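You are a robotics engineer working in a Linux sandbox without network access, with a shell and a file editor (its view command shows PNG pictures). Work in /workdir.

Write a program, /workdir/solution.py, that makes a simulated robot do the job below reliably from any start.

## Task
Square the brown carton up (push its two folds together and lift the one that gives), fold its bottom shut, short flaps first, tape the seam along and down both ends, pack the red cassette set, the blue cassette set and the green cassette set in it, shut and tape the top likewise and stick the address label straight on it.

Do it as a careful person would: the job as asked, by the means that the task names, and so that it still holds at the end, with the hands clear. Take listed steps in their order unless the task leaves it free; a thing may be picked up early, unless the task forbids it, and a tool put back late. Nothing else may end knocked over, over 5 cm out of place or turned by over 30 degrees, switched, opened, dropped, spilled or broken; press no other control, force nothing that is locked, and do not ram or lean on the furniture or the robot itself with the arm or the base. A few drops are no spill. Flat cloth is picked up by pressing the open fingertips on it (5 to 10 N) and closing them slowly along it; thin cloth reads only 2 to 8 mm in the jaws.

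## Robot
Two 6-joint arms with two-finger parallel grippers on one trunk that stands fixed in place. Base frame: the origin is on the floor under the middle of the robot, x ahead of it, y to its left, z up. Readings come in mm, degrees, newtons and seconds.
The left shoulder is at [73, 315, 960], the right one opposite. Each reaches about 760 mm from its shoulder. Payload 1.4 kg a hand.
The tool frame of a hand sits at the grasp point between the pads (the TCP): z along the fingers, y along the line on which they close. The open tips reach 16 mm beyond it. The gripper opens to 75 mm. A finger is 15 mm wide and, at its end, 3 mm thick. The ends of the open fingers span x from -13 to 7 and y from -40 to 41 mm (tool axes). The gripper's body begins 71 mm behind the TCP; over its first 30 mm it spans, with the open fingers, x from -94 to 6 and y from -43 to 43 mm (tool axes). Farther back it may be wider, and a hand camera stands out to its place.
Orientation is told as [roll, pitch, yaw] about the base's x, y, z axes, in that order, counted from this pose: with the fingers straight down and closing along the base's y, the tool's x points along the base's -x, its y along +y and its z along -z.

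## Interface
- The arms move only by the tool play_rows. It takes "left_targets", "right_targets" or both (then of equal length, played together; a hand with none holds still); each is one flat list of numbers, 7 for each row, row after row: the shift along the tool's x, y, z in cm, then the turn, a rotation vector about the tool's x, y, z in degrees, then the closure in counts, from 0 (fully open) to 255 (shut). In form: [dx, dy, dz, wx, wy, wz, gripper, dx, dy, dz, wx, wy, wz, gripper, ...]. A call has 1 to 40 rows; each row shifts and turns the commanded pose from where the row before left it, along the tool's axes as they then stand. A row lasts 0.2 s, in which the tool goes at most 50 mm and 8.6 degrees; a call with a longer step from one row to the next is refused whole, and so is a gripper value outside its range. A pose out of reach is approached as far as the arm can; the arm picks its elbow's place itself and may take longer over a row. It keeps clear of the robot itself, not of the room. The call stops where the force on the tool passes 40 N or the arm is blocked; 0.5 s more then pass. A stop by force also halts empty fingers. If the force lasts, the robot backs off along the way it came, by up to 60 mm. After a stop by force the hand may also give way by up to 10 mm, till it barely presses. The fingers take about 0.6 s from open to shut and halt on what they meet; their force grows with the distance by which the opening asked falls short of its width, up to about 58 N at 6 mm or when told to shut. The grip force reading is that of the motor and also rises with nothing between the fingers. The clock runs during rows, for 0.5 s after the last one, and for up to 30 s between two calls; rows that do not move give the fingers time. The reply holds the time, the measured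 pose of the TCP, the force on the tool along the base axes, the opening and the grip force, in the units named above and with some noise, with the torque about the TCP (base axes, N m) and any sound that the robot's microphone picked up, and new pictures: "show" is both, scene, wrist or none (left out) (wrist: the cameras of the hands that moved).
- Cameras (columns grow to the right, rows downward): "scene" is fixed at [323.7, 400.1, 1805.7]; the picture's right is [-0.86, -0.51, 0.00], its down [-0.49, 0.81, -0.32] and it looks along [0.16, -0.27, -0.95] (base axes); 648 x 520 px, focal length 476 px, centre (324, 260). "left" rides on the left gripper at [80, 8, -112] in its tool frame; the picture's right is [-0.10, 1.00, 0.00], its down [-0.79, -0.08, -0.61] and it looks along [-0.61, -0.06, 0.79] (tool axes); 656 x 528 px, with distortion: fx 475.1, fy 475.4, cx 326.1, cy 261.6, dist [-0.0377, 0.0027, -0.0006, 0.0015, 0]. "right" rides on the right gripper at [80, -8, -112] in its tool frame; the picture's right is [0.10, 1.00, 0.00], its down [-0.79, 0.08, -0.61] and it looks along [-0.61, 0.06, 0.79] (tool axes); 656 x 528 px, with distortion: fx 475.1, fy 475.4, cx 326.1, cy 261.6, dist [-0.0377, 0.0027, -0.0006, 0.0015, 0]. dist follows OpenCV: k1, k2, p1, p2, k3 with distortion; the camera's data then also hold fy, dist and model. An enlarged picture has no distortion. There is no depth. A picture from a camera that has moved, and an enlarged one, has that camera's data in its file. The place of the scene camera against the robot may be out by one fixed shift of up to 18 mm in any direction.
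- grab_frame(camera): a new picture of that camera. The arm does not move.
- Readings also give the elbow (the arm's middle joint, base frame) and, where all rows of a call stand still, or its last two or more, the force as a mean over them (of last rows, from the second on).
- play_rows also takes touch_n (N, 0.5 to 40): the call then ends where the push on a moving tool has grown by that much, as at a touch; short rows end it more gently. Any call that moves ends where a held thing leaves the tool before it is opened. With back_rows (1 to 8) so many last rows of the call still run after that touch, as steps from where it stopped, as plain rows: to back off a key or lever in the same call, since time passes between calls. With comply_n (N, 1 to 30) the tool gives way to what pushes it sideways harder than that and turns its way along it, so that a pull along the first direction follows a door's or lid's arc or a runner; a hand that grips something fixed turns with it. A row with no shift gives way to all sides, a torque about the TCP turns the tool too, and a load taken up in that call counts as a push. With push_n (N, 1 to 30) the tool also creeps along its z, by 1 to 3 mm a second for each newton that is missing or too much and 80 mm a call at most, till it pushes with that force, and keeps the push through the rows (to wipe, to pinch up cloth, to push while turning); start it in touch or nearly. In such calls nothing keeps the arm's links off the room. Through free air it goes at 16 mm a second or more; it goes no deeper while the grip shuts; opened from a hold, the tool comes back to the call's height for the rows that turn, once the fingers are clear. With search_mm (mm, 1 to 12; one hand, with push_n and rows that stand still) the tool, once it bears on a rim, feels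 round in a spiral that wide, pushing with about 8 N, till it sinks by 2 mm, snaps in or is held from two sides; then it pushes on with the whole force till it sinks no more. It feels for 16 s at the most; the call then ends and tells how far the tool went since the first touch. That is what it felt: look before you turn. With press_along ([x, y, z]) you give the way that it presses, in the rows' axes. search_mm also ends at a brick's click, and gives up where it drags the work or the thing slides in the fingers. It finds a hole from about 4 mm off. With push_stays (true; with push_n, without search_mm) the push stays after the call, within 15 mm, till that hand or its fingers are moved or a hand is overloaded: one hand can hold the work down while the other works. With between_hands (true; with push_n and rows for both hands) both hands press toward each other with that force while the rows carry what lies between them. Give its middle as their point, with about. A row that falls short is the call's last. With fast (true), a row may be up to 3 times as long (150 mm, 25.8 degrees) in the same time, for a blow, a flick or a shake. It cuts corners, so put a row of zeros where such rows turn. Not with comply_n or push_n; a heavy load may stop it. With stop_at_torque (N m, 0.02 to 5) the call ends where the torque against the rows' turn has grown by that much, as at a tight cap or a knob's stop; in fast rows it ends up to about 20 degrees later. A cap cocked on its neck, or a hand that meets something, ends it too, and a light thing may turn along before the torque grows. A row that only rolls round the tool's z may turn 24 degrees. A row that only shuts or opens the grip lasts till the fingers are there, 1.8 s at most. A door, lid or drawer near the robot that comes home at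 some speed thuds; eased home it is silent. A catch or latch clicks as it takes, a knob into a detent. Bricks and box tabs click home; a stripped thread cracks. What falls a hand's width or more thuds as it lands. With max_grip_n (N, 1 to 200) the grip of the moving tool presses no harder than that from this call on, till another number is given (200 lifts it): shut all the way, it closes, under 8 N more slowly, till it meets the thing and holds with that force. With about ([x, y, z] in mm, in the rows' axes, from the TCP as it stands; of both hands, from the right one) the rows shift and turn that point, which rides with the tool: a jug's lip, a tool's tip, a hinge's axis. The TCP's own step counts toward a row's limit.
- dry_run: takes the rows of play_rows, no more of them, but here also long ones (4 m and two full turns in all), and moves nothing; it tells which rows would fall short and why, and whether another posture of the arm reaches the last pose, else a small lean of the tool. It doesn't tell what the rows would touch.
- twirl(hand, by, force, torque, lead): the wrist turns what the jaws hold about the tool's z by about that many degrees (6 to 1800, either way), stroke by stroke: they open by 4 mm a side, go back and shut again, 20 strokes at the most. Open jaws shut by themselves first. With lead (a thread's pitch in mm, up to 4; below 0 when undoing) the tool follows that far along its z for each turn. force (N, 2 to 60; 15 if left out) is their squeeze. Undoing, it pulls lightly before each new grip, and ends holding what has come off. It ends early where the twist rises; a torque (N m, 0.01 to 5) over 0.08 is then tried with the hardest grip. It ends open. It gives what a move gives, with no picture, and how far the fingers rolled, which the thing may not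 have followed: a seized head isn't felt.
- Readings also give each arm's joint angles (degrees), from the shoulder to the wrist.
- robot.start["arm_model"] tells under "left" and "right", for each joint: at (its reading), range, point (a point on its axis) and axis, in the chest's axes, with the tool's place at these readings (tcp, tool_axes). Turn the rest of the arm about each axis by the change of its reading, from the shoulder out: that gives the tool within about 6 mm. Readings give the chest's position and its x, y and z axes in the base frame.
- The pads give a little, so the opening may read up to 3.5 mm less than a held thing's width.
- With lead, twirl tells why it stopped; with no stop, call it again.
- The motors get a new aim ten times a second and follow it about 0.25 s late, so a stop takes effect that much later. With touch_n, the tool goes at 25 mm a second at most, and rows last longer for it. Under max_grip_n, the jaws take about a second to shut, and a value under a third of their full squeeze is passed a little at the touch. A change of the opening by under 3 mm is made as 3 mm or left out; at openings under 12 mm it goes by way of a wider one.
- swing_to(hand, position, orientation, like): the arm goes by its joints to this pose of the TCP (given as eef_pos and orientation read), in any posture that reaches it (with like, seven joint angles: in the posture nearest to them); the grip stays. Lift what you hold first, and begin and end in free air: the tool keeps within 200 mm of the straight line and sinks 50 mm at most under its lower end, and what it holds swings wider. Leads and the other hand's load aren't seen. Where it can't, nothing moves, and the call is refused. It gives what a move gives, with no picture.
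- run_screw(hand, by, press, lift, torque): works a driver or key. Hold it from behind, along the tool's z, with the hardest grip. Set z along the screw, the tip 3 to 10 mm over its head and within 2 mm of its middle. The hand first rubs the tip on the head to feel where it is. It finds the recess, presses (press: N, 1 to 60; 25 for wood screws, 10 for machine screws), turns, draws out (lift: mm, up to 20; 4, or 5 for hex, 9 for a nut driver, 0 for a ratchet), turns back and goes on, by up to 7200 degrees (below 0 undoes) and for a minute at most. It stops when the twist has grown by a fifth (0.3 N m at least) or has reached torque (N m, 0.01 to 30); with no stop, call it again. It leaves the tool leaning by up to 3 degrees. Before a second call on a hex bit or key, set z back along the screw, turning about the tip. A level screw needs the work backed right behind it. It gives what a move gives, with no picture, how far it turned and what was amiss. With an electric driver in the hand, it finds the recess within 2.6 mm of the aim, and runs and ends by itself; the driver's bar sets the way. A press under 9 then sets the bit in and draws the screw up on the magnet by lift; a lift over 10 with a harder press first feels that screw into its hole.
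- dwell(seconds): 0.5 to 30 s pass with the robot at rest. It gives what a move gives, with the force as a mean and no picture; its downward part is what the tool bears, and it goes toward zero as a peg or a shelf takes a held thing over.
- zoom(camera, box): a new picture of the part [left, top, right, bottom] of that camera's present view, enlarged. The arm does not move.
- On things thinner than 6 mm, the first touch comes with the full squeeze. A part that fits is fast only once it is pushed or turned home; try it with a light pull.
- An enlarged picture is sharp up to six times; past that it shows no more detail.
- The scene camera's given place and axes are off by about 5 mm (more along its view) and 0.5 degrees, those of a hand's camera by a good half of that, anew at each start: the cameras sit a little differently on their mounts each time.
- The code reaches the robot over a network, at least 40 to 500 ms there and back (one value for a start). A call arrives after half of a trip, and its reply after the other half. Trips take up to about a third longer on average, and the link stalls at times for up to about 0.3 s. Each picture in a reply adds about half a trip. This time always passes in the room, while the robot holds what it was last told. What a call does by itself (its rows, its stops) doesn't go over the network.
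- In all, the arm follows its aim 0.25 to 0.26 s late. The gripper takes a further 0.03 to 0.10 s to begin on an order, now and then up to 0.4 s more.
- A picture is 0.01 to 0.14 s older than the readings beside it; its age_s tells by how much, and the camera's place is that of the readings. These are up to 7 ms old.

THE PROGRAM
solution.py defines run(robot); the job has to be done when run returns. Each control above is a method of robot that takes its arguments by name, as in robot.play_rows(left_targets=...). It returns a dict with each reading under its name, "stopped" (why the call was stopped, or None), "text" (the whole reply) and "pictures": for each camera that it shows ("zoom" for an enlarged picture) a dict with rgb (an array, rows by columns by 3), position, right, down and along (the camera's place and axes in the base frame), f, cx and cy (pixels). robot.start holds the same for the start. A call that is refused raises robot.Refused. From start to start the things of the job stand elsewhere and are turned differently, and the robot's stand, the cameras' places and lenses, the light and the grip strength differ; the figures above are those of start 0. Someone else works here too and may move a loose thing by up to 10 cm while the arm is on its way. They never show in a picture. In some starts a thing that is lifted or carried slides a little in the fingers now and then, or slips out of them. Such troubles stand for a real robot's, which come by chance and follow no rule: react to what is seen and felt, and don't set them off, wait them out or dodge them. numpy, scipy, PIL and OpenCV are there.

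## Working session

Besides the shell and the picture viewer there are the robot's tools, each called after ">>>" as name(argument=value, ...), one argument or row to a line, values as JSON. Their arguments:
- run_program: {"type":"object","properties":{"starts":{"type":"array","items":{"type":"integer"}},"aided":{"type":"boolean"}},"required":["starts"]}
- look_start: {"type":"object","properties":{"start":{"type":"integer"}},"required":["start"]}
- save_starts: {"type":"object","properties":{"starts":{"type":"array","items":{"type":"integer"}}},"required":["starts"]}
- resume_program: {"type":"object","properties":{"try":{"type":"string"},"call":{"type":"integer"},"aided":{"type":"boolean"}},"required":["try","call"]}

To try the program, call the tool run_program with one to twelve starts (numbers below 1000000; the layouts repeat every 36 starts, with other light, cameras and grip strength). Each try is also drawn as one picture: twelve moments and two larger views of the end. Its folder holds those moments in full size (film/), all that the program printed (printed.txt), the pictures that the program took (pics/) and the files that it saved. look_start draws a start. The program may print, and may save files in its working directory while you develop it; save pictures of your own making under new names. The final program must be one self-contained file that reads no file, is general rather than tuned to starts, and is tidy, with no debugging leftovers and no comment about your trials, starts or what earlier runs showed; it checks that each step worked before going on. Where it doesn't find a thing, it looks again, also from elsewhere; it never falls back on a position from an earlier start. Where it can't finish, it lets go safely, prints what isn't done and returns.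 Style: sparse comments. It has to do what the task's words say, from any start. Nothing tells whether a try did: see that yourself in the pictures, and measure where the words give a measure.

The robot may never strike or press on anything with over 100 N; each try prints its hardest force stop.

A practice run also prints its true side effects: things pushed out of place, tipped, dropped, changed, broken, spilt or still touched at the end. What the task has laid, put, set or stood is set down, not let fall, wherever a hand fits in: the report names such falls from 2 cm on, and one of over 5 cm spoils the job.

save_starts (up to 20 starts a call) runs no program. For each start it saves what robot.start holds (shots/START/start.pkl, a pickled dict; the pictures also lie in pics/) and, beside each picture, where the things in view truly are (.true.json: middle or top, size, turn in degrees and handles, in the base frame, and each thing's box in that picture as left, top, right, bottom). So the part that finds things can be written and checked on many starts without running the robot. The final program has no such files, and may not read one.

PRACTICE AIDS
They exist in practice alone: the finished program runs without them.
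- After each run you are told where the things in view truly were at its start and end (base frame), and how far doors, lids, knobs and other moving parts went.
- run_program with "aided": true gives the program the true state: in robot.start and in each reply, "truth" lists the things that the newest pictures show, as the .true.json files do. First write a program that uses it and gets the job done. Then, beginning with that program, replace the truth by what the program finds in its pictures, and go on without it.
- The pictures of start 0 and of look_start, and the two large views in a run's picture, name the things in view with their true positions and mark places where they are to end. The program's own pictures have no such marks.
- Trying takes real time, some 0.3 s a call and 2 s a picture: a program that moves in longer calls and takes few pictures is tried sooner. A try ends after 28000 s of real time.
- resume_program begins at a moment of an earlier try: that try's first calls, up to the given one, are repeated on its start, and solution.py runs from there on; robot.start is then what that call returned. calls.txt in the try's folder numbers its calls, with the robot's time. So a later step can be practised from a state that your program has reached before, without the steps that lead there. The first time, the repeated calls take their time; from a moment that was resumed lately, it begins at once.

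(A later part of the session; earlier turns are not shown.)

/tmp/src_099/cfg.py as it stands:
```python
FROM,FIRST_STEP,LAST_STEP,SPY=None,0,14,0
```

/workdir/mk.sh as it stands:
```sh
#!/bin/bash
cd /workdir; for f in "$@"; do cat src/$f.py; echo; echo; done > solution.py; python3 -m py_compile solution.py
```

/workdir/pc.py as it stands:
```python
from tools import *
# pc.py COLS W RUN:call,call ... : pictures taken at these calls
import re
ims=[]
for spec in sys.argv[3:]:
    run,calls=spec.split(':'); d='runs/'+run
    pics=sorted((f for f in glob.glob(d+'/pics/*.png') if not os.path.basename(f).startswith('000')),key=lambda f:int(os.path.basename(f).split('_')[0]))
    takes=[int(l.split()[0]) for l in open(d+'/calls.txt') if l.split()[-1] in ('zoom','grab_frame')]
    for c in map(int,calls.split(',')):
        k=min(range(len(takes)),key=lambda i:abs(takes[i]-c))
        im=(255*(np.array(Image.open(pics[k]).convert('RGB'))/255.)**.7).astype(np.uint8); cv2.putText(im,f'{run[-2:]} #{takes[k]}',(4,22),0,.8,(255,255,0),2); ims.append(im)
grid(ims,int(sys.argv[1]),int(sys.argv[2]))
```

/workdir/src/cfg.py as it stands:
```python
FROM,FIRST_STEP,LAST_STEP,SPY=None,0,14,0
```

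View /tmp/m1.png

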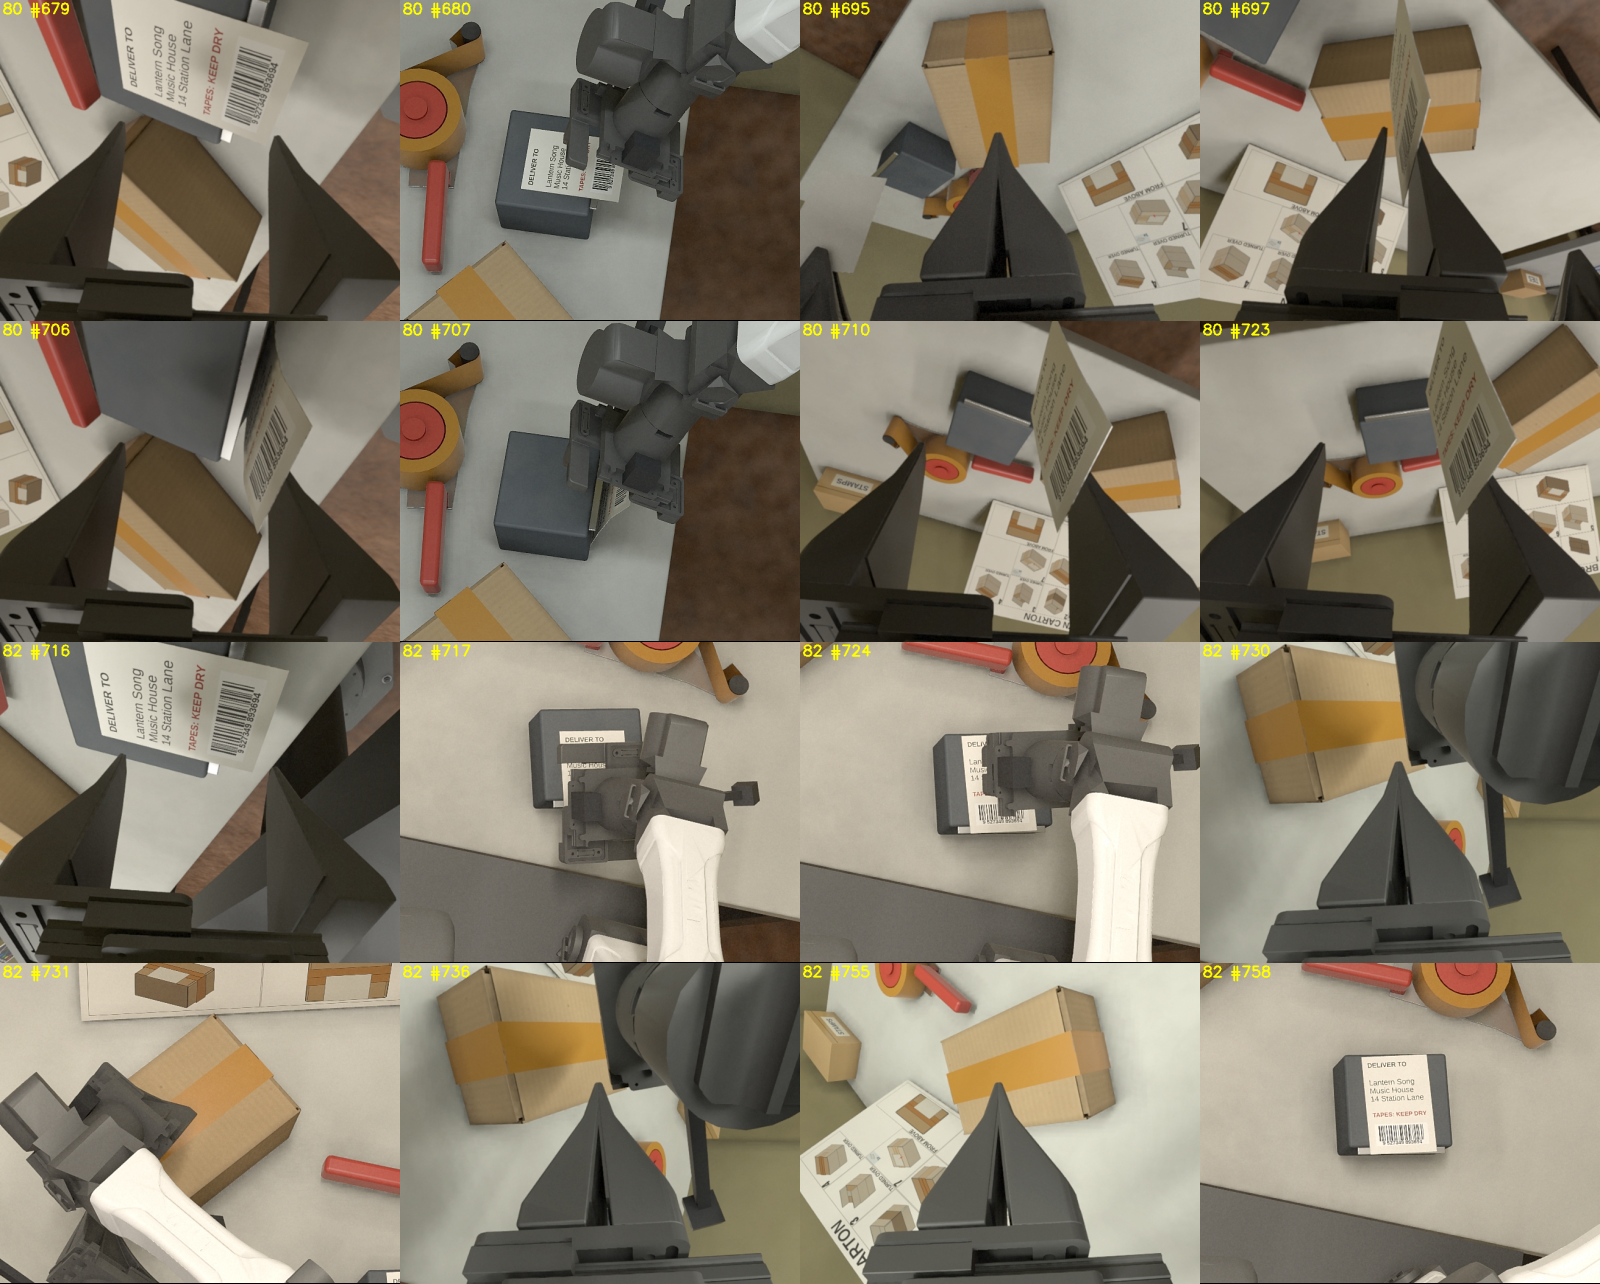

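```bash
cd /workdir; python3 pc.py 4 400 099_start188:390,392,393,397,399,400,422,424,425,431,480,482,483,505,507,508; cp /tmp/m.png /tmp/m1.png
```

```text
(no output)
```

View /tmp/m1.png

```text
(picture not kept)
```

```bash
cd /workdir; cat src/bench.py src/find.py src/erect.py | head -400
```

```text
ORDER = ('red', 'blue', 'green')
SIGHTS = ((0, 50, 430), (25, 68, 520), (-25, 38, 480), (0, 78, 600))


class Bench:
    """The robot and what it knows of the things on the table."""

    def __init__(self, robot):
        self.a = Arms(robot)
        self.e = Eyes(self.a)
        self.things, self.packed, self.eased, self.slant = {}, [], False, 0
        self.surveyed = self.table = self.box = self.gun = self.gun_home = self.gun_left = None
        self.label = self.label_held = self.label_laid = self.opening = self.standing = self.spot = self.turning = None

    def blocks(self, *without):
        return [TABLE_TOP] + [block for name, block in self.things.items() if not name.startswith(without)]

    def solids(self, *without):
        """What may stand between a camera and a thing."""
        return [Block(b.middle, b.axes, b.size * 0.85) for b in self.blocks(*without)[1:]]

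    def set_box(self, box):
        self.box, self.things['carton'] = box, box.body()

    def set_gun(self, pose):
        self.gun = pose
        for name, middle, size in (('gun', (66, 0, 29), (178, 128, 58)), ('gun handle', (-88, -20, 25), (136, 34, 50))):
            self.things[name] = Block(vec(*pose[:2], TABLE) + rot(Z, pose[2]) @ middle, pose[2], size)

    def set_label(self, pose):
        middle = vec(*pose[:2], TABLE + 38) + 14 * heading(pose[2] + 90)
        self.label, self.things['feeder'] = pose, Block(middle, pose[2], (122, 144, 76))

    def views(self, target, sides=SIDES, sight=SIGHTS[0], size=420.0):
        turn, dip, distance = sight
        for side in sides:
            self.e.aim(side, target, self.blocks(), bearing(target - FOOT[side]) + (10 + turn) * SIGN[side], dip, distance)
        return [self.e.hand(side) for side in sides] + [self.e.scene(target, size)]

    def search(self, name, find, target, sides=SIDES):
        """Looks toward the target from one place after another until find makes the thing out."""
        for turn, sight in enumerate(SIGHTS):
            found = find(self.views(target, sides, sight, 420 + 150 * turn))
            if found is not None:
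                return found
        raise Trouble(f'the {name} is not to be seen')

    def find_box(self, views, guesses, loose):
        """The opened carton, in the likeliest of the guessed states, and how far it seems to stand over the table.

        loose tells how far its place, its turn, its shear and its flaps may be out."""
        others, found = self.solids('carton'), []

        def try_each(boxes, enough):
            for box in boxes:
                model = lambda k: box.but(middle=box.middle + k[:3], axes=rot(Z, k[3]) @ box.axes, shear=box.shear + k[4], folds=box.folds + k[5:])
                sigma = np.r_[loose[0], loose[0], 3, loose[1:3], np.where(box.folds == 90, 0.1, loose[3])]
                k, support, _ = fit(lambda k: model(k).plates(), np.zeros(9), sigma, views, 'card', others, 10)
                found.append((support, model(k * (np.arange(9) != 2)), k[2]))
                if support > enough:
                    break

        try_each(guesses, 0.9)
        for guess in guesses if max(f[0] for f in found) <= 0.72 else []:
            try_each(elsewhere(views, guess, others), 0.72)
        support, box, lift = max(found, key=lambda f: f[0])
        note('  lift', lift, [f[0] * 100 for f in found])
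        return (box, lift) if support > 0.66 else None

    def see_box(self, loose=(6, 3, 0.5, 3), guesses=()):
        """Finds the carton again, as it was last or as in one of the guesses."""
        box, lift = self.search('carton', lambda views: self.find_box(views, [self.box, *guesses], loose), self.box.middle)
        self.e.shift(-0.6 * lift * Z, [self.e.whole])
        self.set_box(box)
        spy(self, 'seen')
        return box

    def box_moved(self, sides=SIDES):
        """With hands about to touch the carton: whether it is no longer where it was seen. If so, they back off."""
        a, box = self.a, self.box
        views = [self.e.hand(s) for s in sides] + [self.e.scene(box.middle, 520)]
        model = lambda k: box.but(middle=box.middle + k[:3], axes=rot(Z, k[3]) @ box.axes).plates()
        off, support, length = fit(model, (0, 0, 0, 0), (4, 4, 2, 1.5), views, 'card', self.solids('carton'), 10)
        note('moved?', off, support * 100, length)
        moved = length > 100 and (support < 0.5 or norm(off * (1, 1, 0, 1)) > 8)
        if moved:
            a.play({s: glide(a.aim[s], shifted(s, a.aim[s], Z * 40)) for s in sides})
        return moved

    def get_bearings(self):
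        self.surveyed, marks = self.e.survey()
        self.table, self.things['leaflet'] = find_table(self.surveyed), find_leaflet(marks)

    def take_stock(self):
        views, behind = self.surveyed, self.solids('carton', 'gun', 'feeder', *ORDER)

        def found(name, find):
            for x, y in ((350, 300), (350, -300), (550, 450), (550, -450), (450, 0), (450, 0)):
                pose = find()
                if pose is not None:
                    return pose
                side = 'left' if y >= 0 else 'right'
                views.append(self.e.look(side, vec(x, y, TABLE), self.blocks() + [UNKNOWN], 0, 66, 480))
            raise Trouble(f'the {name} is not to be seen')

        flat = found('carton', lambda: find_flat(views, behind))
        self.set_gun(found('tape gun', lambda: find_gun(views, behind)))
        self.gun_home = self.gun_left = self.gun
        sets = [found(f'{c} cassette set', lambda: find_cassette(views, c, behind, self.blocks())) for c in ORDER]
        self.e.shift(-Z * np.mean([flat[3], np.median(sets, 0)[3] - 1]), views)
        self.set_box(lying(*flat[:3]))
        self.set_label(found('label', lambda: find_label(views, self.table, behind)))
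        self.things.update({c: cassette(*pose[:3]) for c, pose in zip(ORDER, sets)})
LABEL = vec(76, 114)


def gun_parts(x, y, yaw):
    """The handle and the roll of the gun as it lies on its side."""
    at = lambda *local: vec(x, y, TABLE) + rot(Z, yaw) @ vec(*local)
    return [Block(at(-89.5, -20, 29), yaw, (130, 24, 32)), Block(at(35, 8, 29), yaw, (80, 80, 50))]


def label_sheet(x, y, yaw, height=75.0):
    return Block((x, y, TABLE + height), rot(Z, yaw) @ np.column_stack([Z, X, Y]), (0.2, *LABEL))


def find_table(views):
    """The table's near edge and its left and right ends."""
    grey = np.nan_to_num(plan_of(views, 'paper', 0)) > 0.5
    xs, ys = GROUND[:, 0, 0], GROUND[0, :, 1]
    near = np.argmax(grey[:, np.abs(ys) < 450].mean(1) > 0.25)
    ends = ys[ndimage.binary_opening(grey[near + 10:near + 70].mean(0) > 0.5, np.ones(15))]
    return xs[near] - CELL / 2, ends.max(), ends.min()


def inside(table, points, margin=(0, 0)):
    """How far the points lie within the table's edges, less a margin at its near edge and at its ends."""
    near, left, right = table
    return np.minimum(points[..., 0] - near - margin[0], np.minimum(left - points[..., 1], points[..., 1] - right) - margin[1])


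def find_leaflet(marks):
    marks = marks[(marks[:, 2] > TABLE + 85) & (marks[:, 0] > 540) & (np.abs(marks[:, 1]) < 600)]
    if len(marks) < 30:
        raise Trouble('the leaflet is not to be seen')
    feet = marks[:, :2] - np.outer(marks[:, 2] - TABLE, (0.577, 0))
    line = least_squares(lambda k: k[0] + k[1] * feet[:, 1] - feet[:, 0], (np.median(feet[:, 0]), 0), loss='cauchy', f_scale=4).x
    y = np.percentile(marks[np.abs(line[0] + line[1] * feet[:, 1] - feet[:, 0]) < 8, 1], (1, 99)).mean() - 18
    return easel((line[0] + line[1] * y, y), bearing((line[1], 1)), 470)


def find_flat(views, others=()):
    """The flat carton's (x, y, yaw) and how far it seems to lie over the table."""
    shape = lambda k: lying(*k[:3], lift=k[3]).plates()
    guesses = [(*(p[:2] - 70 * heading(p[2])[:2]), p[2], 0) for p in locate([(plan_of(views, 'card', 10, others), (340, 240))], count=2)]
    values = best_fit(shape, guesses, (7, 7, 2, 6), views, 'card', others, 12)
    if values is None:
        return None
    middle = vec(*values[:2], TABLE + values[3] + 11) + 70 * heading(values[2])

    def slots(yaw):
        lines = middle + np.array(list(itertools.product((-105, -85, -65, 65, 85, 105), range(-40, -19), (0,))))[:, (1, 0, 2)] @ rot(Z, yaw).T
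        tones, free = (np.concatenate([v.sample(image(v), lines.reshape(6, -1, 3)) for v in views])
                       for image in (lambda v: v.tones()[..., 1], lambda v: v.free))
        return np.mean((np.median(tones, 1) - tones.min(1))[free.min(1) > 0.9].tolist() or 0.2)

    yaw = wrap(max((values[2], values[2] + 180), key=slots))
    return best_fit(shape, [(*(middle - 70 * heading(yaw))[:2], yaw, values[3])], (2, 2, 1, 3), views, 'card', others, 12)


def nearby(views, box):
    """The carton so shifted and turned that most of its card falls on card in the views."""
    marks = np.array(list(itertools.product((0,), (-0.45, 0, 0.45), (-0.4, 0.4))))
    points, best = np.concatenate([p.middle + (marks * p.size) @ p.axes.T for p in box.plates()]) - box.middle, np.zeros(3)
    shown = [np.where(view.free > 0, view.mask('card') - 0.7, 0).astype(np.float32) for view in views]
    for step, count in ((15, 8), (5, 3)):
        moves = best + np.array(list(itertools.product(range(-count, count + 1), repeat=3))) * vec(1, 1, 0.35) * step
        moved = box.middle + (moves * (1, 1, 0))[:, None] + points @ rot(Z, -moves[:, 2])
        best = moves[np.argmax(sum(view.sample(image, moved).sum(1) for view, image in zip(views, shown)))]
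    return box.but(middle=box.middle + best * (1, 1, 0), axes=rot(Z, best[2]) @ box.axes)


def elsewhere(views, box, others):
    """Where on the table an opened carton in that state may be."""
    yield nearby(views, box)
    body = box.body()
    level, top = np.flatnonzero(np.abs(body.axes[2]) < 0.5), 2 * (body.middle[2] - TABLE)
    for place in locate([(plan_of(views, 'card', share * top, others), body.size[level]) for share in (0.1, 0.4, 0.7)], count=2):
        R = rot(Z, wrap(place[2] - bearing(body.axes[:, level[0]]), 180))
        yield box.but(middle=vec(*place[:2], body.middle[2]) + R @ (box.middle - body.middle), axes=R @ box.axes)


def find_gun(views, others=()):
    guesses = locate([(plan_of(views, 'red', 57, others), (62, 62), (35, 8)), (plan_of(views, 'red', 42, others), (130, 24), (-90, -20)),
                      (plan_of(views, 'tape', 53, others), (100, 100), (35, 8))], 360, 1, 0.3)
    return best_fit(lambda k: gun_parts(*k)[:1], guesses, (4, 4, 3), views, 'red', [*others, *(gun_parts(*g)[1] for g in guesses)], 4, least=0.4)


def find_label(views, table, others=()):
    """The label as it lies on its feeder."""
    dark = plan_of(views, 'dark', 72, others) * (inside(table, GROUND, (10, 70)) > 0)
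    light = ndimage.grey_closing(np.nan_to_num(plan_of(views, 'paper', 75, others)), 3)
    layers = [(light, LABEL), (light, LABEL), (dark, (120, 28), (0, 71)), (dark, (22, 118), (49, 26)), (dark, (22, 118), (-49, 26))]
    guesses = [g for g in locate(layers, 360, 8) if abs(wrap(g[2] + 90)) < 75]
    return best_fit(lambda k: [label_sheet(*k)], guesses, (6, 6, 4), views, 'paper', others, 4)


def cassette_guesses(views, colour, form, others, masked):
    """Where a set may stand or lie; a lying one shows a picture in other colours."""
    clear = np.all([b.distance(GROUND + Z * 30) > 0 for b in [TABLE_TOP, *masked]], 0)
    if form is not toppled:
        *size, top = upright(form(0, 0, 0)).size
        return locate([(plan_of(views, colour, height, others) * clear, size) for height in (top - 2, top - 27)])
    own = np.nan_to_num(plan_of(views, colour, 30, others)) * clear
    covered = (1 - plan_of(views, 'paper', 30, others)) * ndimage.maximum_filter(ndimage.uniform_filter(own, 3), 19)
    return locate([(own, CASSETTE[::2]), *[(covered * clear, CASSETTE[::2])] * 3])


def find_cassette(views, colour, others=(), masked=()):
    """A cassette set that stands on its long edge."""
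    guesses = [(*g, 0) for g in cassette_guesses(views, colour, cassette, others, masked)]
    return best_fit(lambda k: [cassette(*k)], guesses, (8, 8, 5, 3), views, colour, others, 6)
def approach(ps, Rs, backs=(60, 30, 0)):
    """The poses by which the hand comes in along its fingers to the first pose of each path."""
    return ps[:, :1] - np.outer(backs, (1, 1, 1)) * Rs[:, :1, :, 2], repeated(Rs[:, 0], len(backs))


def best_path(plan):
    return [x[np.argmax(plan[0])] for x in plan]


def standing_plan(a, box, spot, blocks):
    """Score, path and hand for pinching the lying carton's upper bottom flap, turning it up and taking it over spot."""
    flap, t, options = (1, 1), np.linspace(0, 1, 25), []
    pitch, on = np.minimum(90, 144 * t), np.clip(1.5 * t - 0.4, 0, 1)
    middles = box.middle + np.outer(on, spot.middle - box.middle)
    middles[:, 2] = TABLE + 74 * cos(pitch) + 120 * sin(pitch) + np.minimum(25, 100 * t)
    along, lean, roll = np.array(list(itertools.product((-50, -25, 0, 25, 50), range(-50, 51, 10), (90, -90))), float).T
    for side, bend in itertools.product(SIDES, (25, 35)):
        swing = wrap(bearing(spot.axes[:, 0]) - bearing(box.axes[:, 0]) + 90 + 90 * SIGN[side])
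        track = [box.but(middle=m, axes=R) for m, R in zip(middles, rot(Z, swing * on) @ rot(box.axes[:, 0], -pitch) @ box.axes)]
        states = [(box, -bend, 20 - FLAP * sin(bend))] + [(c, angle, 0) for c, angle in zip(track, np.minimum(0, pitch - bend))]
        ps = np.stack([c.on_flap(flap, angle, 44, along, off) for c, angle, off in states], 1)
        Rs = np.array([c.flap_axes(flap, angle) for c, angle, _ in states]) @ (rot(X, 180 + lean) @ rot(Z, roll))[:, None]
        score = np.minimum.reduce([a.score(side, ps[:, 1::3], Rs[:, 1::3], 10, blocks, other=False),
                                   a.score(side, *approach(ps, Rs, (60, 45, 30, 15, 0)), 75, blocks + [box.flap(f) for f in FLAPS if f != flap], other=False) + 3,
                                   a.score(side, *approach(ps[:, ::-1], Rs[:, ::-1], (50, 0)), 40, blocks, other=False) + 3])
        options.append((*best_path((np.minimum(score, 10) - np.abs(along) / 25 - bend / 10 + 2.5, ps, Rs)), side))
    return max(options, key=lambda option: option[0])


def is_lying(box):
    return box.axes[2, 1] > 0.7


def stand_up(b):
    """Stands the tube on its top flaps."""
    a = b.a
    for _ in range(5):
        if not is_lying(b.box):
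            return
        if b.box.shear < 45:
            open_carton(b)
        box, tube = b.box, b.standing.but(shear=b.box.shear - 4)
        score, ps, Rs, side = standing_plan(a, box, b.standing, b.blocks('carton'))
        note('stand', score, side, ps[0], Rs[0][:, 2])
        if score < -3:
            bring_carton(b)
            continue
        a.park(OTHER[side], b.blocks())
        a.closure[side] = 0
        a.travel(side, ps[0] - Rs[0][:, 2] * 70, Rs[0], b.blocks())
        if b.box_moved([side]):
            see_lying(b, box.shear)
            continue
        a.play({side: through([a.aim[side], *zip(ps[:2], Rs)], 15)})
        if a.grip(side, 0, max_grip_n=30) < 1:
            a.grip(side, 75)
            a.play({side: through([a.aim[side], (ps[0], Rs[0]), (ps[0] - Rs[0][:, 2] * 70, Rs[0])], 15)})
            see_lying(b, box.shear)
            continue
        spy(b, 'pinched')
        try:
            a.play({side: through(list(zip(ps, Rs))[1:])})
            spy(b, 'turned')
            a.shift(side, -Z * 6, speed=3)
            a.feel(side, -Z, 30)
        except Slipped:
            pass
        a.grip(side, 40)
        a.shift(side, -a.aim[side][1][:, 2] * 60)
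        a.shift(side, Z * np.clip(TABLE + 268 - a.point(side)[2], 0, 45))
        b.set_box(tube)
        if not b.see_box((12, 6, 7, 6), [box, lying(*flat_pose(box), 30)]).axes[2, 2] > 0.7:
            see_lying(b, b.box.shear)
    raise Trouble('the carton does not get stood up')


def toward(box, goal, shares=(1, 2 / 3, 1 / 3)):
    """The carton as it is, at shares of its way to the goal."""
    w = rotvec(box.axes.T @ goal.axes)
    return [box.but(middle=box.middle + (goal.middle - box.middle) * t, axes=box.axes @ from_rotvec(w * t)) for t in shares]


def tube_track(box, via, far, goal):
    """The tube's states as it goes to via, is sheared to far and back to square there, and goes on to the goal."""
    leg = lambda c, end: [c.but(middle=p, axes=R) for p, R in glide((c.middle, c.axes), (end.middle, end.axes), 15, 4)]
    track = [box] + leg(box, via)
    if far:
        track += [track[-1].but(shear=angle) for angle in (*np.linspace(box.shear, far, 13)[1:], *[far] * 12, *np.linspace(far, 90, 11))]
    return track + leg(track[-1], goal)


def flap_paths(a, side, flap, track, blocks):
    """Scores and paths for a hand that comes down on a long flap of the standing tube and takes it along the track."""
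    along, lean, roll = np.array(list(itertools.product((-70, -45, -20, 0, 20, 45, 70), range(-70, 71, 10), (90, -90))), float).T
    states = [(track[0], track[0].folds[FLAPS.index(flap)], radius) for radius in (96, 46)] + [(c, 0, 46) for c in track[1:]] + [(track[-1], 0, 96)]
    ps = np.stack([c.on_flap(flap, angle, radius, along) for c, angle, radius in states], 1)
    Rs = np.array([c.flap_axes(flap, angle) for c, angle, _ in states]) @ (rot(X, 180 + lean) @ rot(Z, roll))[:, None]
    checked = np.linspace(2, len(states) - 1, 8).astype(int)
    score = np.minimum(a.score(side, ps[:, :2], Rs[:, :2], 40, blocks + [track[0].flap(f) for f in SHORT], [track[0].flap(flap)], False), 11)
    best = np.argsort(np.abs(along) / 50 - np.minimum(score, inverse(side, ps, Rs)[1].min(1)))[:48]
    score = np.minimum(score[best], a.score(side, ps[best][:, checked], Rs[best][:, checked], 10, blocks, other=False))
    return score - np.abs(along[best]) / 50, ps[best], Rs[best]


def squaring_plan(a, track, blocks):
    return a.pair({s: flap_paths(a, s, flap, track, blocks) for s, flap in zip(SIDES, LONG)}, (36, 36), 24)


def carrying_by_flap(a, track, blocks):
    """One hand lifts the tube by a long flap and takes it along the track."""
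    track = track[:1] + [box.but(middle=box.middle + Z * 22) for box in track] + track[-1:]
    options = [(best_path(flap_paths(a, s, flap, track, blocks)), s) for s in SIDES for flap in LONG]
    (score, ps, Rs), side = max(options, key=lambda option: option[0][0])
    return score, {side: (ps, Rs)}


def standing_place(b):
    """Where the tube is best stood up, so that both hands get at its flaps while it is still slanted."""
    blocks, spot = b.blocks('carton', *ORDER), place_of(b.spot)
    places = sorted(itertools.product(range(410, 491, 20), range(-90, 61, 25), range(-40, -4, 10)),
                    key=lambda p: norm((p - 0.75 * vec(425, -40, -17) - 0.25 * spot) * (1, 0.7, 2)))

    def room(box):
        rim = outline(Block((*box.middle[:2], TABLE + 30), box.axes, box.body().size))
        return min(inside(b.table, box.middle) / 3 - 22, gap(rim, blocks[1:]) - 25)

    place, score = first_good((Carton((x, y, TABLE + 119), yaw, 50) for x, y, yaw in places),
                              (room, lambda box: squaring_plan(b.a, tube_track(box, box, 140, box), blocks)[0]), 7)
    note('standing', score, place_of(place))
    return place


def square(b):
    """Works the standing tube's creases until it stays square, and takes it to the work spot."""
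    a, over = b.a, {1: 140.0, -1: 46.0}
    for _ in range(7):
        box, blocks = b.box, b.blocks('carton')
        way = 1 if box.shear < 90 else -1
        off = abs(box.shear - 90) > 4.5 and box.under.max() < 45
        if not off and at_spot(box, b.spot):
            return
        far, home = over[way] if off else None, b.standing if off else b.spot
        tracks = [tube_track(box, box, far, goal) for goal in toward(box, b.spot, (1, 0.5, 0) if off else (1, 0.7, 0.4))]
        track, score = first_good(tracks + [tube_track(box, home, far, home)], [lambda track: squaring_plan(a, track, blocks)[0]], 3)
        plan = squaring_plan
        if score < 0:
            tracks, plan, off = [tube_track(box, goal, None, goal) for goal in toward(box, home)], carrying_by_flap, False
            track = first_good(tracks, [lambda track: plan(a, track, blocks)[0]], 3)[0]
        score, plans = plan(a, track, blocks)
        note('square', score, box.shear, over[way], list(plans), place_of(track[-1]))
        a.travel_both({s: parked(s) for s in SIDES} | {s: (ps[0], Rs[0]) for s, (ps, Rs) in plans.items()}, (38, 38), parts(b))
        if b.box_moved(plans):
            b.see_box((12, 6, 3, 4))
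            continue
        a.play({s: glide(a.aim[s], (ps[1], Rs[1]), 15) + [(ps[1], Rs[1], 255)] for s, (ps, Rs) in plans.items()}, max_grip_n=30)
        spy(b, 'pinched')
        a.play({s: list(zip(ps, Rs))[1:-1] for s, (ps, Rs) in plans.items()})
        spy(b, 'sheared')
        a.play({s: [(ps[-2], Rs[-2], counts(36))] + glide(a.aim[s], (ps[-1], Rs[-1]), 15) for s, (ps, Rs) in plans.items()})
        b.set_box(track[-1])
        over[way] += off * np.clip(90 - b.see_box((6, 4, 6, 4)).shear, -10, 10)
    if abs(b.box.shear - 90) > 8:
        raise Trouble('the carton does not stay square')


def at_spot(box, spot):
    return norm((box.middle - spot.middle)[:2]) < 14 and box.axes[:, 0] @ spot.axes[:, 0] > cos(6)
```

```bash
cd /workdir; cat an.py; cat t_re.py | head -50; cat mk3.sh; ls runs/093_start145 runs/093_start150 | head -60; sed -n 1,102p src/dbg.py
```

```text
import pickle,numpy as np,itertools
src=open('/workdir/solution.py').read().replace("open('log.txt','w')","__import__('sys').stdout")
exec(compile(src,'/workdir/solution.py','exec'),globals())
class R0: start=pickle.load(open('/workdir/shots/13/start.pkl','rb'))
a=Arms(R0); B=[TABLE_TOP,easel((658,-1),-98,470),Block((325,-416,777),-71,(122,144,76)),Block((538,-452,769),-99,(307,125,58))]
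def why(side,ps,Rs,blocks,width=10,load=None,touched=()):
    q,room=inverse(side,ps,Rs); b=arm_balls(side,q,width,load)
    for i in range(len(ps)):
        d=np.array([k.distance(b[i,:,:3])-b[i,:,3] for k in list(blocks)+ROBOT_BODY]); d[len(blocks):,:5]=99; k,j=np.unravel_index(d.argmin(),d.shape)
        print('  ',side[0],i,ps[i].round().astype(int).tolist(),'q',q[i].round().astype(int).tolist(),'room',int(room[i]),'gap',int(d.min()),'block',k,'ball',j,'touched',int(gap(arm_balls(side,q[i],width,tips=False),touched)))
LAY=pickle.load(open('/workdir/layouts.pkl','rb'))
def bench(st):
    l=LAY[st]; b=object.__new__(Bench); b.a=Arms(R0); b.things={}; b.packed=[]; b.table=l['table']; b.things['leaflet']=easel(l['leaf'][:2],l['leaf'][2],470)
    b.set_gun(vec(*l['gun'])); b.set_box(lying(*l['flat'])); b.set_label(vec(*l['label'])); b.things.update({c:cassette(*p) for c,p in zip(ORDER,l['cas'])})
    for s in SIDES: b.a.aim[s]=forward(s,vec(-40,-5,88,75,90,0))[:2]
    b.spot=Carton((485,-50,859),-40); return b
I=lambda v:np.round(v).astype(int).tolist()
__all__=[k for k in globals() if not k.startswith('__')]
def load(run,ck):
    st=dec(pickle.load(open(f'/workdir/runs/{run}/ck_{ck}.pkl','rb'))); FOOT.update(st['FOOT']); ZERO.update(st['ZERO'])
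    b=object.__new__(Bench); b.a=object.__new__(Arms); b.eased=False; vars(b).update(st['b']); vars(b.a).update(st['a']); b.a.reply=st['reply']; return b
__all__.append('load')
from an import *
import glob,os,json
from PIL import Image
def pictures(run):
    d='runs/'+run
    pics=sorted((f for f in glob.glob(d+'/pics/*.png') if not os.path.basename(f).startswith('000')),key=lambda f:int(os.path.basename(f).split('_')[0]))
    takes=[int(l.split()[0]) for l in open(d+'/calls.txt') if l.split()[-1] in ('zoom','grab_frame')]
    return dict(zip(takes,pics))
def picture(f):
    p=json.load(open(f[:-4]+'.json')); p['rgb']=np.array(Image.open(f).convert('RGB')); return p
def mounts(run):
    out={}
    with open(f'runs/{run}/views.pkl','rb') as f:
        while len(out)<3:
            v=pickle.load(f); out[v['source']]=v['mount']
    return out
def eyes(run,ck):
    st=dec(pickle.load(open(f'runs/{run}/ck_{ck}.pkl','rb'))); e=object.__new__(Eyes); vars(e).update(st['e']); return e
def trio(e,M,P,calls,widths=(36,0)):
    vs=[View(picture(P[c]),s) for c,s in zip(calls,('left','right','scene'))]; arms={}
    for v,w in zip(vs[:2],widths):
        s=v.source; R=v.R@M[s][1].T; p=v.p-R@M[s][0]
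        def res(q):
            pp,RR=read_pose(s,q)[:2]; return np.r_[pp-p,rotvec(RR@R.T)*3]
        q=least_squares(res,inverse(s,p,R)[0]).x
        arms[s]=(q+droop(s,q+ZERO[s],None),w,None); v.mount=M[s]
    vs[2].mount=vs[2].p,vs[2].R
    for v in vs: v.arms=arms; e.place(v)
    return vs
if __name__=='__main__':
    b=load('098_start173',5); e=eyes('098_start173',5); M=mounts('098_start173'); P=pictures('097_start173')
    b.set_box(Carton((485,-50,859),-40).but(folds=(85,85,39,44)))
    states = (85, 85, 39, 44), (85, 85, 30, 0), (55, 55, 10, 10), (15, 15, 0, 0)
    for calls in ((320,322,323),(327,329,330),(353,355,356)):
        vs=trio(e,M,P,calls); t=time.time()
        r=b.find_box(vs,[b.box]+[b.box.but(folds=f) for f in states],(10,5,4,12))
        print(calls,time.time()-t,r and (I(place_of(r[0])),I(r[0].folds),r[0].shear))
#!/bin/bash
# mk3.sh LAST_STEP [RUN CKPT [extra part]] : dev build; prints the call to resume from
cd /workdir; P="kin space cam calib box see find motion eyes bench carry flat erect shut tape turn pack label main dbg"
for p in $P; do touch src/$p.py; done
if [ -n "$2" ] && [ "$2" != - ]; then f=$(ls -d /workdir/runs/$2*| head -1)/ck_$3.pkl; n=${FIRST:-$(( ${3//[!0-9]/} + 1 ))}; python3 -c "import pickle;print('resume','$f',pickle.load(open('$f','rb'))['call'])"; echo "FROM,FIRST_STEP,LAST_STEP,SPY='$f',$n,$1,${SPY:-1}" > src/cfg.py
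else echo "FROM,FIRST_STEP,LAST_STEP,SPY=None,0,$1,${SPY:-1}" > src/cfg.py; fi
./mk.sh $P cfg $4
runs/093_start145:
calls.txt
ck_0.pkl
ck_1.pkl
ck_10.pkl
ck_11.pkl
ck_12.pkl
ck_2.pkl
ck_3.pkl
ck_4.pkl
ck_5.pkl
ck_6.pkl
ck_7.pkl
ck_8.pkl
ck_9.pkl
film
film.png
log.txt
pics
printed.txt
solution.py
views.pkl

runs/093_start150:
calls.txt
ck_0.pkl
ck_1.pkl
film
film.png
log.txt
pics
printed.txt
solution.py
views.pkl
np.set_printoptions(precision=1,suppress=True,linewidth=200)
import pickle,copy,time,traceback
_log=open('log.txt','w')
def fmt(x):
    if isinstance(x,(float,np.floating)): return '%.1f'%x
    if isinstance(x,np.ndarray): return np.array2string(x,precision=2 if np.abs(x).max(initial=0)<1.01 else 1,suppress_small=True).replace('\n','')
    if isinstance(x,(list,tuple)): return '('+' '.join(map(fmt,x))+')'
    if isinstance(x,dict): return ' '.join(f'{k}={fmt(v)}' for k,v in x.items())
    return str(x)
def note(*a): print(*map(fmt,a),file=_log,flush=True)
FAKE=False; SUPPORT=[0]; _B=[None]; _T=[None]
class Tap:
    def __init__(s,r,n=0): s.r,s.n,s.truth,s.last=r,n,[],None; _T[0]=s
    def __getattr__(s,n):
        f=getattr(s.r,n)
        if n in('start','Refused'): return f
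        def g(**k):
            s.n+=1; r=f(**k)
            if r.get('pictures'): s.truth=r.get('truth',[])
            h=[l for l in r.get('text','').split('\n') if l.startswith('heard')]
            if h: note('   call',s.n,*h)
            return r
        return g
def ang(T):
    d={t['name'].replace('brown carton ',''):t['now'] for t in T if 'now' in t}
    w=[v if k[0] in 'lr' else 180-v for k,v in d.items() if 'wall' in k]
    f=' '.join(k[0].upper()+k.split()[1][0]+':%d'%round(v) for k,v in sorted(d.items(),key=lambda kv:kv[0].split()[1]+kv[0]) if 'flap' in k and abs(v)>=1)
    c={t['name'][13:]:t for t in T if t['name'].startswith('brown carton')}
    mid=[np.add(c[p]['centre'],c[q]['centre'])/2 for p,q in(('','back wall'),('left wall','right wall')) if p in c and q in c]
    return 'W',w[0] if w else None,f,mid[:1] or [t['centre'] for k,t in c.items() if k==''],[(t['yaw'],t['tilt']) for k,t in c.items() if k=='']
def spy(b,tag=''):
    a=b.a
    if FAKE: return
    if tag=='seen': note('  seen',b.box.middle,bearing(b.box.axes[:,0]),b.box.shear,b.box.folds,'|',*ang(_T[0].truth)); return
    if SPY: a.robot.zoom(camera='scene',box=_box(b,b.box.middle,520))
    note('  #%d'%_T[0].n,tag,*(ang(_T[0].truth) if SPY else ()),*[(s[0],a.lag(s).round().astype(int).tolist(),a.force(s).round().astype(int).tolist(),a.opening(s)) for s in SIDES])
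def gspy(b,grip,tag=''):
    if FAKE: return
    a=b.a; p,R=a.pose('right'); G=R@grip[1].T; p=p-G@grip[0]; box=b.box; loc=lambda p,m,A:((p-m)@A-vec(0,0,49.5)).round().astype(int).tolist(); out=[]
    if SPY:
        a.robot.zoom(camera='scene',box=_box(b,(box.middle+p)/2,600)); t=thing('red tape gun'); W=ang(_T[0].truth)
        if t and W[3] and W[4]:
            d=t[0]['tilt']-np.degrees(np.arccos(G[2,2])); GT=rot(np.cross(Z,G[:,2]),d)@G; yaw=bearing(box.axes[:,0]); yaw+=wrap(W[4][0][0]-yaw,180)
            out=['true',loc(np.array(t[0]['centre'])+GT@ROLLER,W[3][0],rot(Z,yaw)),'dtilt',d,W[2],W[3][0],W[4][0][0]]
    note('  #%d'%_T[0].n,tag,'roller',loc(p,box.middle,box.axes),*out,'F',(a.force('right')@box.axes).round(),(a.force('left')@box.axes).round(),a.opening('right'))
def _box(b,middle,size):
    w=b.e.whole; full=vec(*w.rgb.shape[1::-1]); half=full/2*np.clip(size*w.K[0,0]/norm(middle-w.p)/full[1],1/6,.99); c=np.clip(w.project(middle),half,full-half)
    return [int(v) for v in(*(c-half),*(c+half))]
def thing(name): return [t for t in _T[0].truth if t['name']==name]
_view0=Eyes.view
def _view(self,source,picture):
    v=_view0(self,source,picture); v.truth=_T[0].truth; v.t=self.a.reply['time']; v.n=_T[0].n; v.cal=dict(FOOT),dict(ZERO),copy.deepcopy(self.error),dict(self.white)
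    if not FAKE:
        with open('views.pkl','ab') as f: pickle.dump({k:(cv2.imencode('.jpg',x,[1,97])[1] if k=='rgb' else x) for k,x in vars(v).items() if k not in('masks','free')},f)
    return v
Eyes.view=_view
def enc(x):
    if isinstance(x,(Block,Carton,View)): return ('@',type(x).__name__,{k:v for k,v in vars(x).items() if k not in('masks','free','truth','cal')})
    if isinstance(x,dict): return {k:enc(v) for k,v in x.items()}
    return x
def dec(x):
    if isinstance(x,tuple) and len(x)==3 and isinstance(x[0],str) and x[0]=='@':
        o=object.__new__(globals()[x[1]]); vars(o).update(x[2]); return o
    if isinstance(x,dict): return {k:dec(v) for k,v in x.items()}
    return x
def save(b,name):
    if FAKE: return
    st=dict(b={k:v for k,v in vars(b).items() if k not in('a','e','surveyed')},a={k:v for k,v in vars(b.a).items() if k not in('robot','reply')},
            e={k:v for k,v in vars(b.e).items() if k not in('a','robot')},FOOT=dict(FOOT),ZERO=dict(ZERO),reply={k:v for k,v in b.a.reply.items() if k!='pictures'},call=_T[0].n)
    pickle.dump(enc(st),open(f'ck_{name}.pkl','wb')); note('== checkpoint',name,'call',_T[0].n,'t',b.a.reply['time'],'cpu',time.process_time())
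def resumed(robot,path):
    st=dec(pickle.load(open(path,'rb'))); FOOT.update(st['FOOT']); ZERO.update(st['ZERO'])
    if FAKE: robot.put(st['reply'])
    b=object.__new__(Bench); b.a=object.__new__(Arms); b.e=object.__new__(Eyes)
    b.label_held=b.label_laid=None; b.eased=False; b.slant=0; vars(b).update(st['b']); vars(b.a).update(st['a']); vars(b.e).update(st['e'])
    b.a.robot=b.e.robot=Tap(robot,st['call']); b.a.reply=st['reply']; b.e.a=b.a; b.e.place(b.e.whole)
    return b
def run(robot):
    b=_B[0]=resumed(robot,FROM) if FROM else Bench(Tap(robot))
    try:
        for i,(name,step) in enumerate(STEPS):
            if FIRST_STEP<=i<=LAST_STEP:
                note('>>',i,name)
                if FAKE: step(b); continue
                trouble=attempt(b,step)
                for last in (False,False,True):
                    if trouble is None: break
                    if last or isinstance(trouble,Slipped): b.label_held=None
                    attempt(b,let_go)
                    if last: note('GAVE UP',trouble); return
                    trouble=attempt(b,look_again,step)
                save(b,i)
        if 'extra' in globals(): extra(b); save(b,'x')
        note('DONE')
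    except Exception:
        note(traceback.format_exc()[-900:])
        if FAKE: raise
def lspy(b,tag=''):
    if FAKE: return
    a=b.a
    if SPY: a.robot.zoom(camera='scene',box=_box(b,a.point('right'),330))
    note('  #%d'%_T[0].n,tag,'tip',a.point('right'),[(t['centre'],t['yaw'],t['tilt']) for t in thing('address label')] if SPY else '',a.lag('right'),a.opening('right'))
```

```bash
cd /workdir; ./mk3.sh 14 - ; python3 pc.py 4 400 099_start181:$(awk '$2>596 && ($4=="zoom"||$4=="grab_frame") && ($2<612 || $2>1192) {printf "%s,", $1}' runs/099_start181/calls.txt | cut -d, -f1-12); awk '$2>690 && $2<740 || $2>1190' runs/099_start181/calls.txt | awk '{printf "%s:%s:%s ", $1,$2,substr($4,1,1)}'
```

```text
378:690.1:p 379:691.4:p 380:694.9:p 381:696.0:p 382:701.6:p 383:703.7:p 384:705.4:d 385:706.5:p 386:712.5:p 387:713.7:d 388:714.0:g 389:715.3:d 390:715.5:g 391:715.8:z 392:721.2:p 393:726.6:p 394:727.8:d 395:728.0:g 396:729.3:d 397:729.5:g 398:729.8:z 399:732.7:p 400:733.9:d 401:734.1:g 402:734.4:z 403:734.7:z 404:735.0:z 405:739.7:p 630:1191.1:p 631:1192.3:d 632:1192.4:g 633:1193.7:d 634:1193.9:g 635:1194.2:z 636:1198.5:p 637:1199.4:p 638:1200.8:p 639:1202.1:p 640:1205.5:p 641:1209.2:p 642:1212.5:p 643:1213.8:d 644:1213.9:g 645:1215.2:d 646:1215.4:g 647:1215.7:z 648:1216.3:z 649:1216.6:z 650:1221.0:p 651:1221.9:p 652:1222.8:p 653:1224.0:p 654:1227.4:p 655:1231.1:p 656:1234.3:p 657:1235.5:d 658:1235.7:g 659:1237.0:d 660:1237.2:g 661:1237.5:z 662:1238.1:z 663:1238.5:z 664:1242.7:p 665:1243.6:p 666:1244.5:p 667:1245.8:p 668:1248.9:p 
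```

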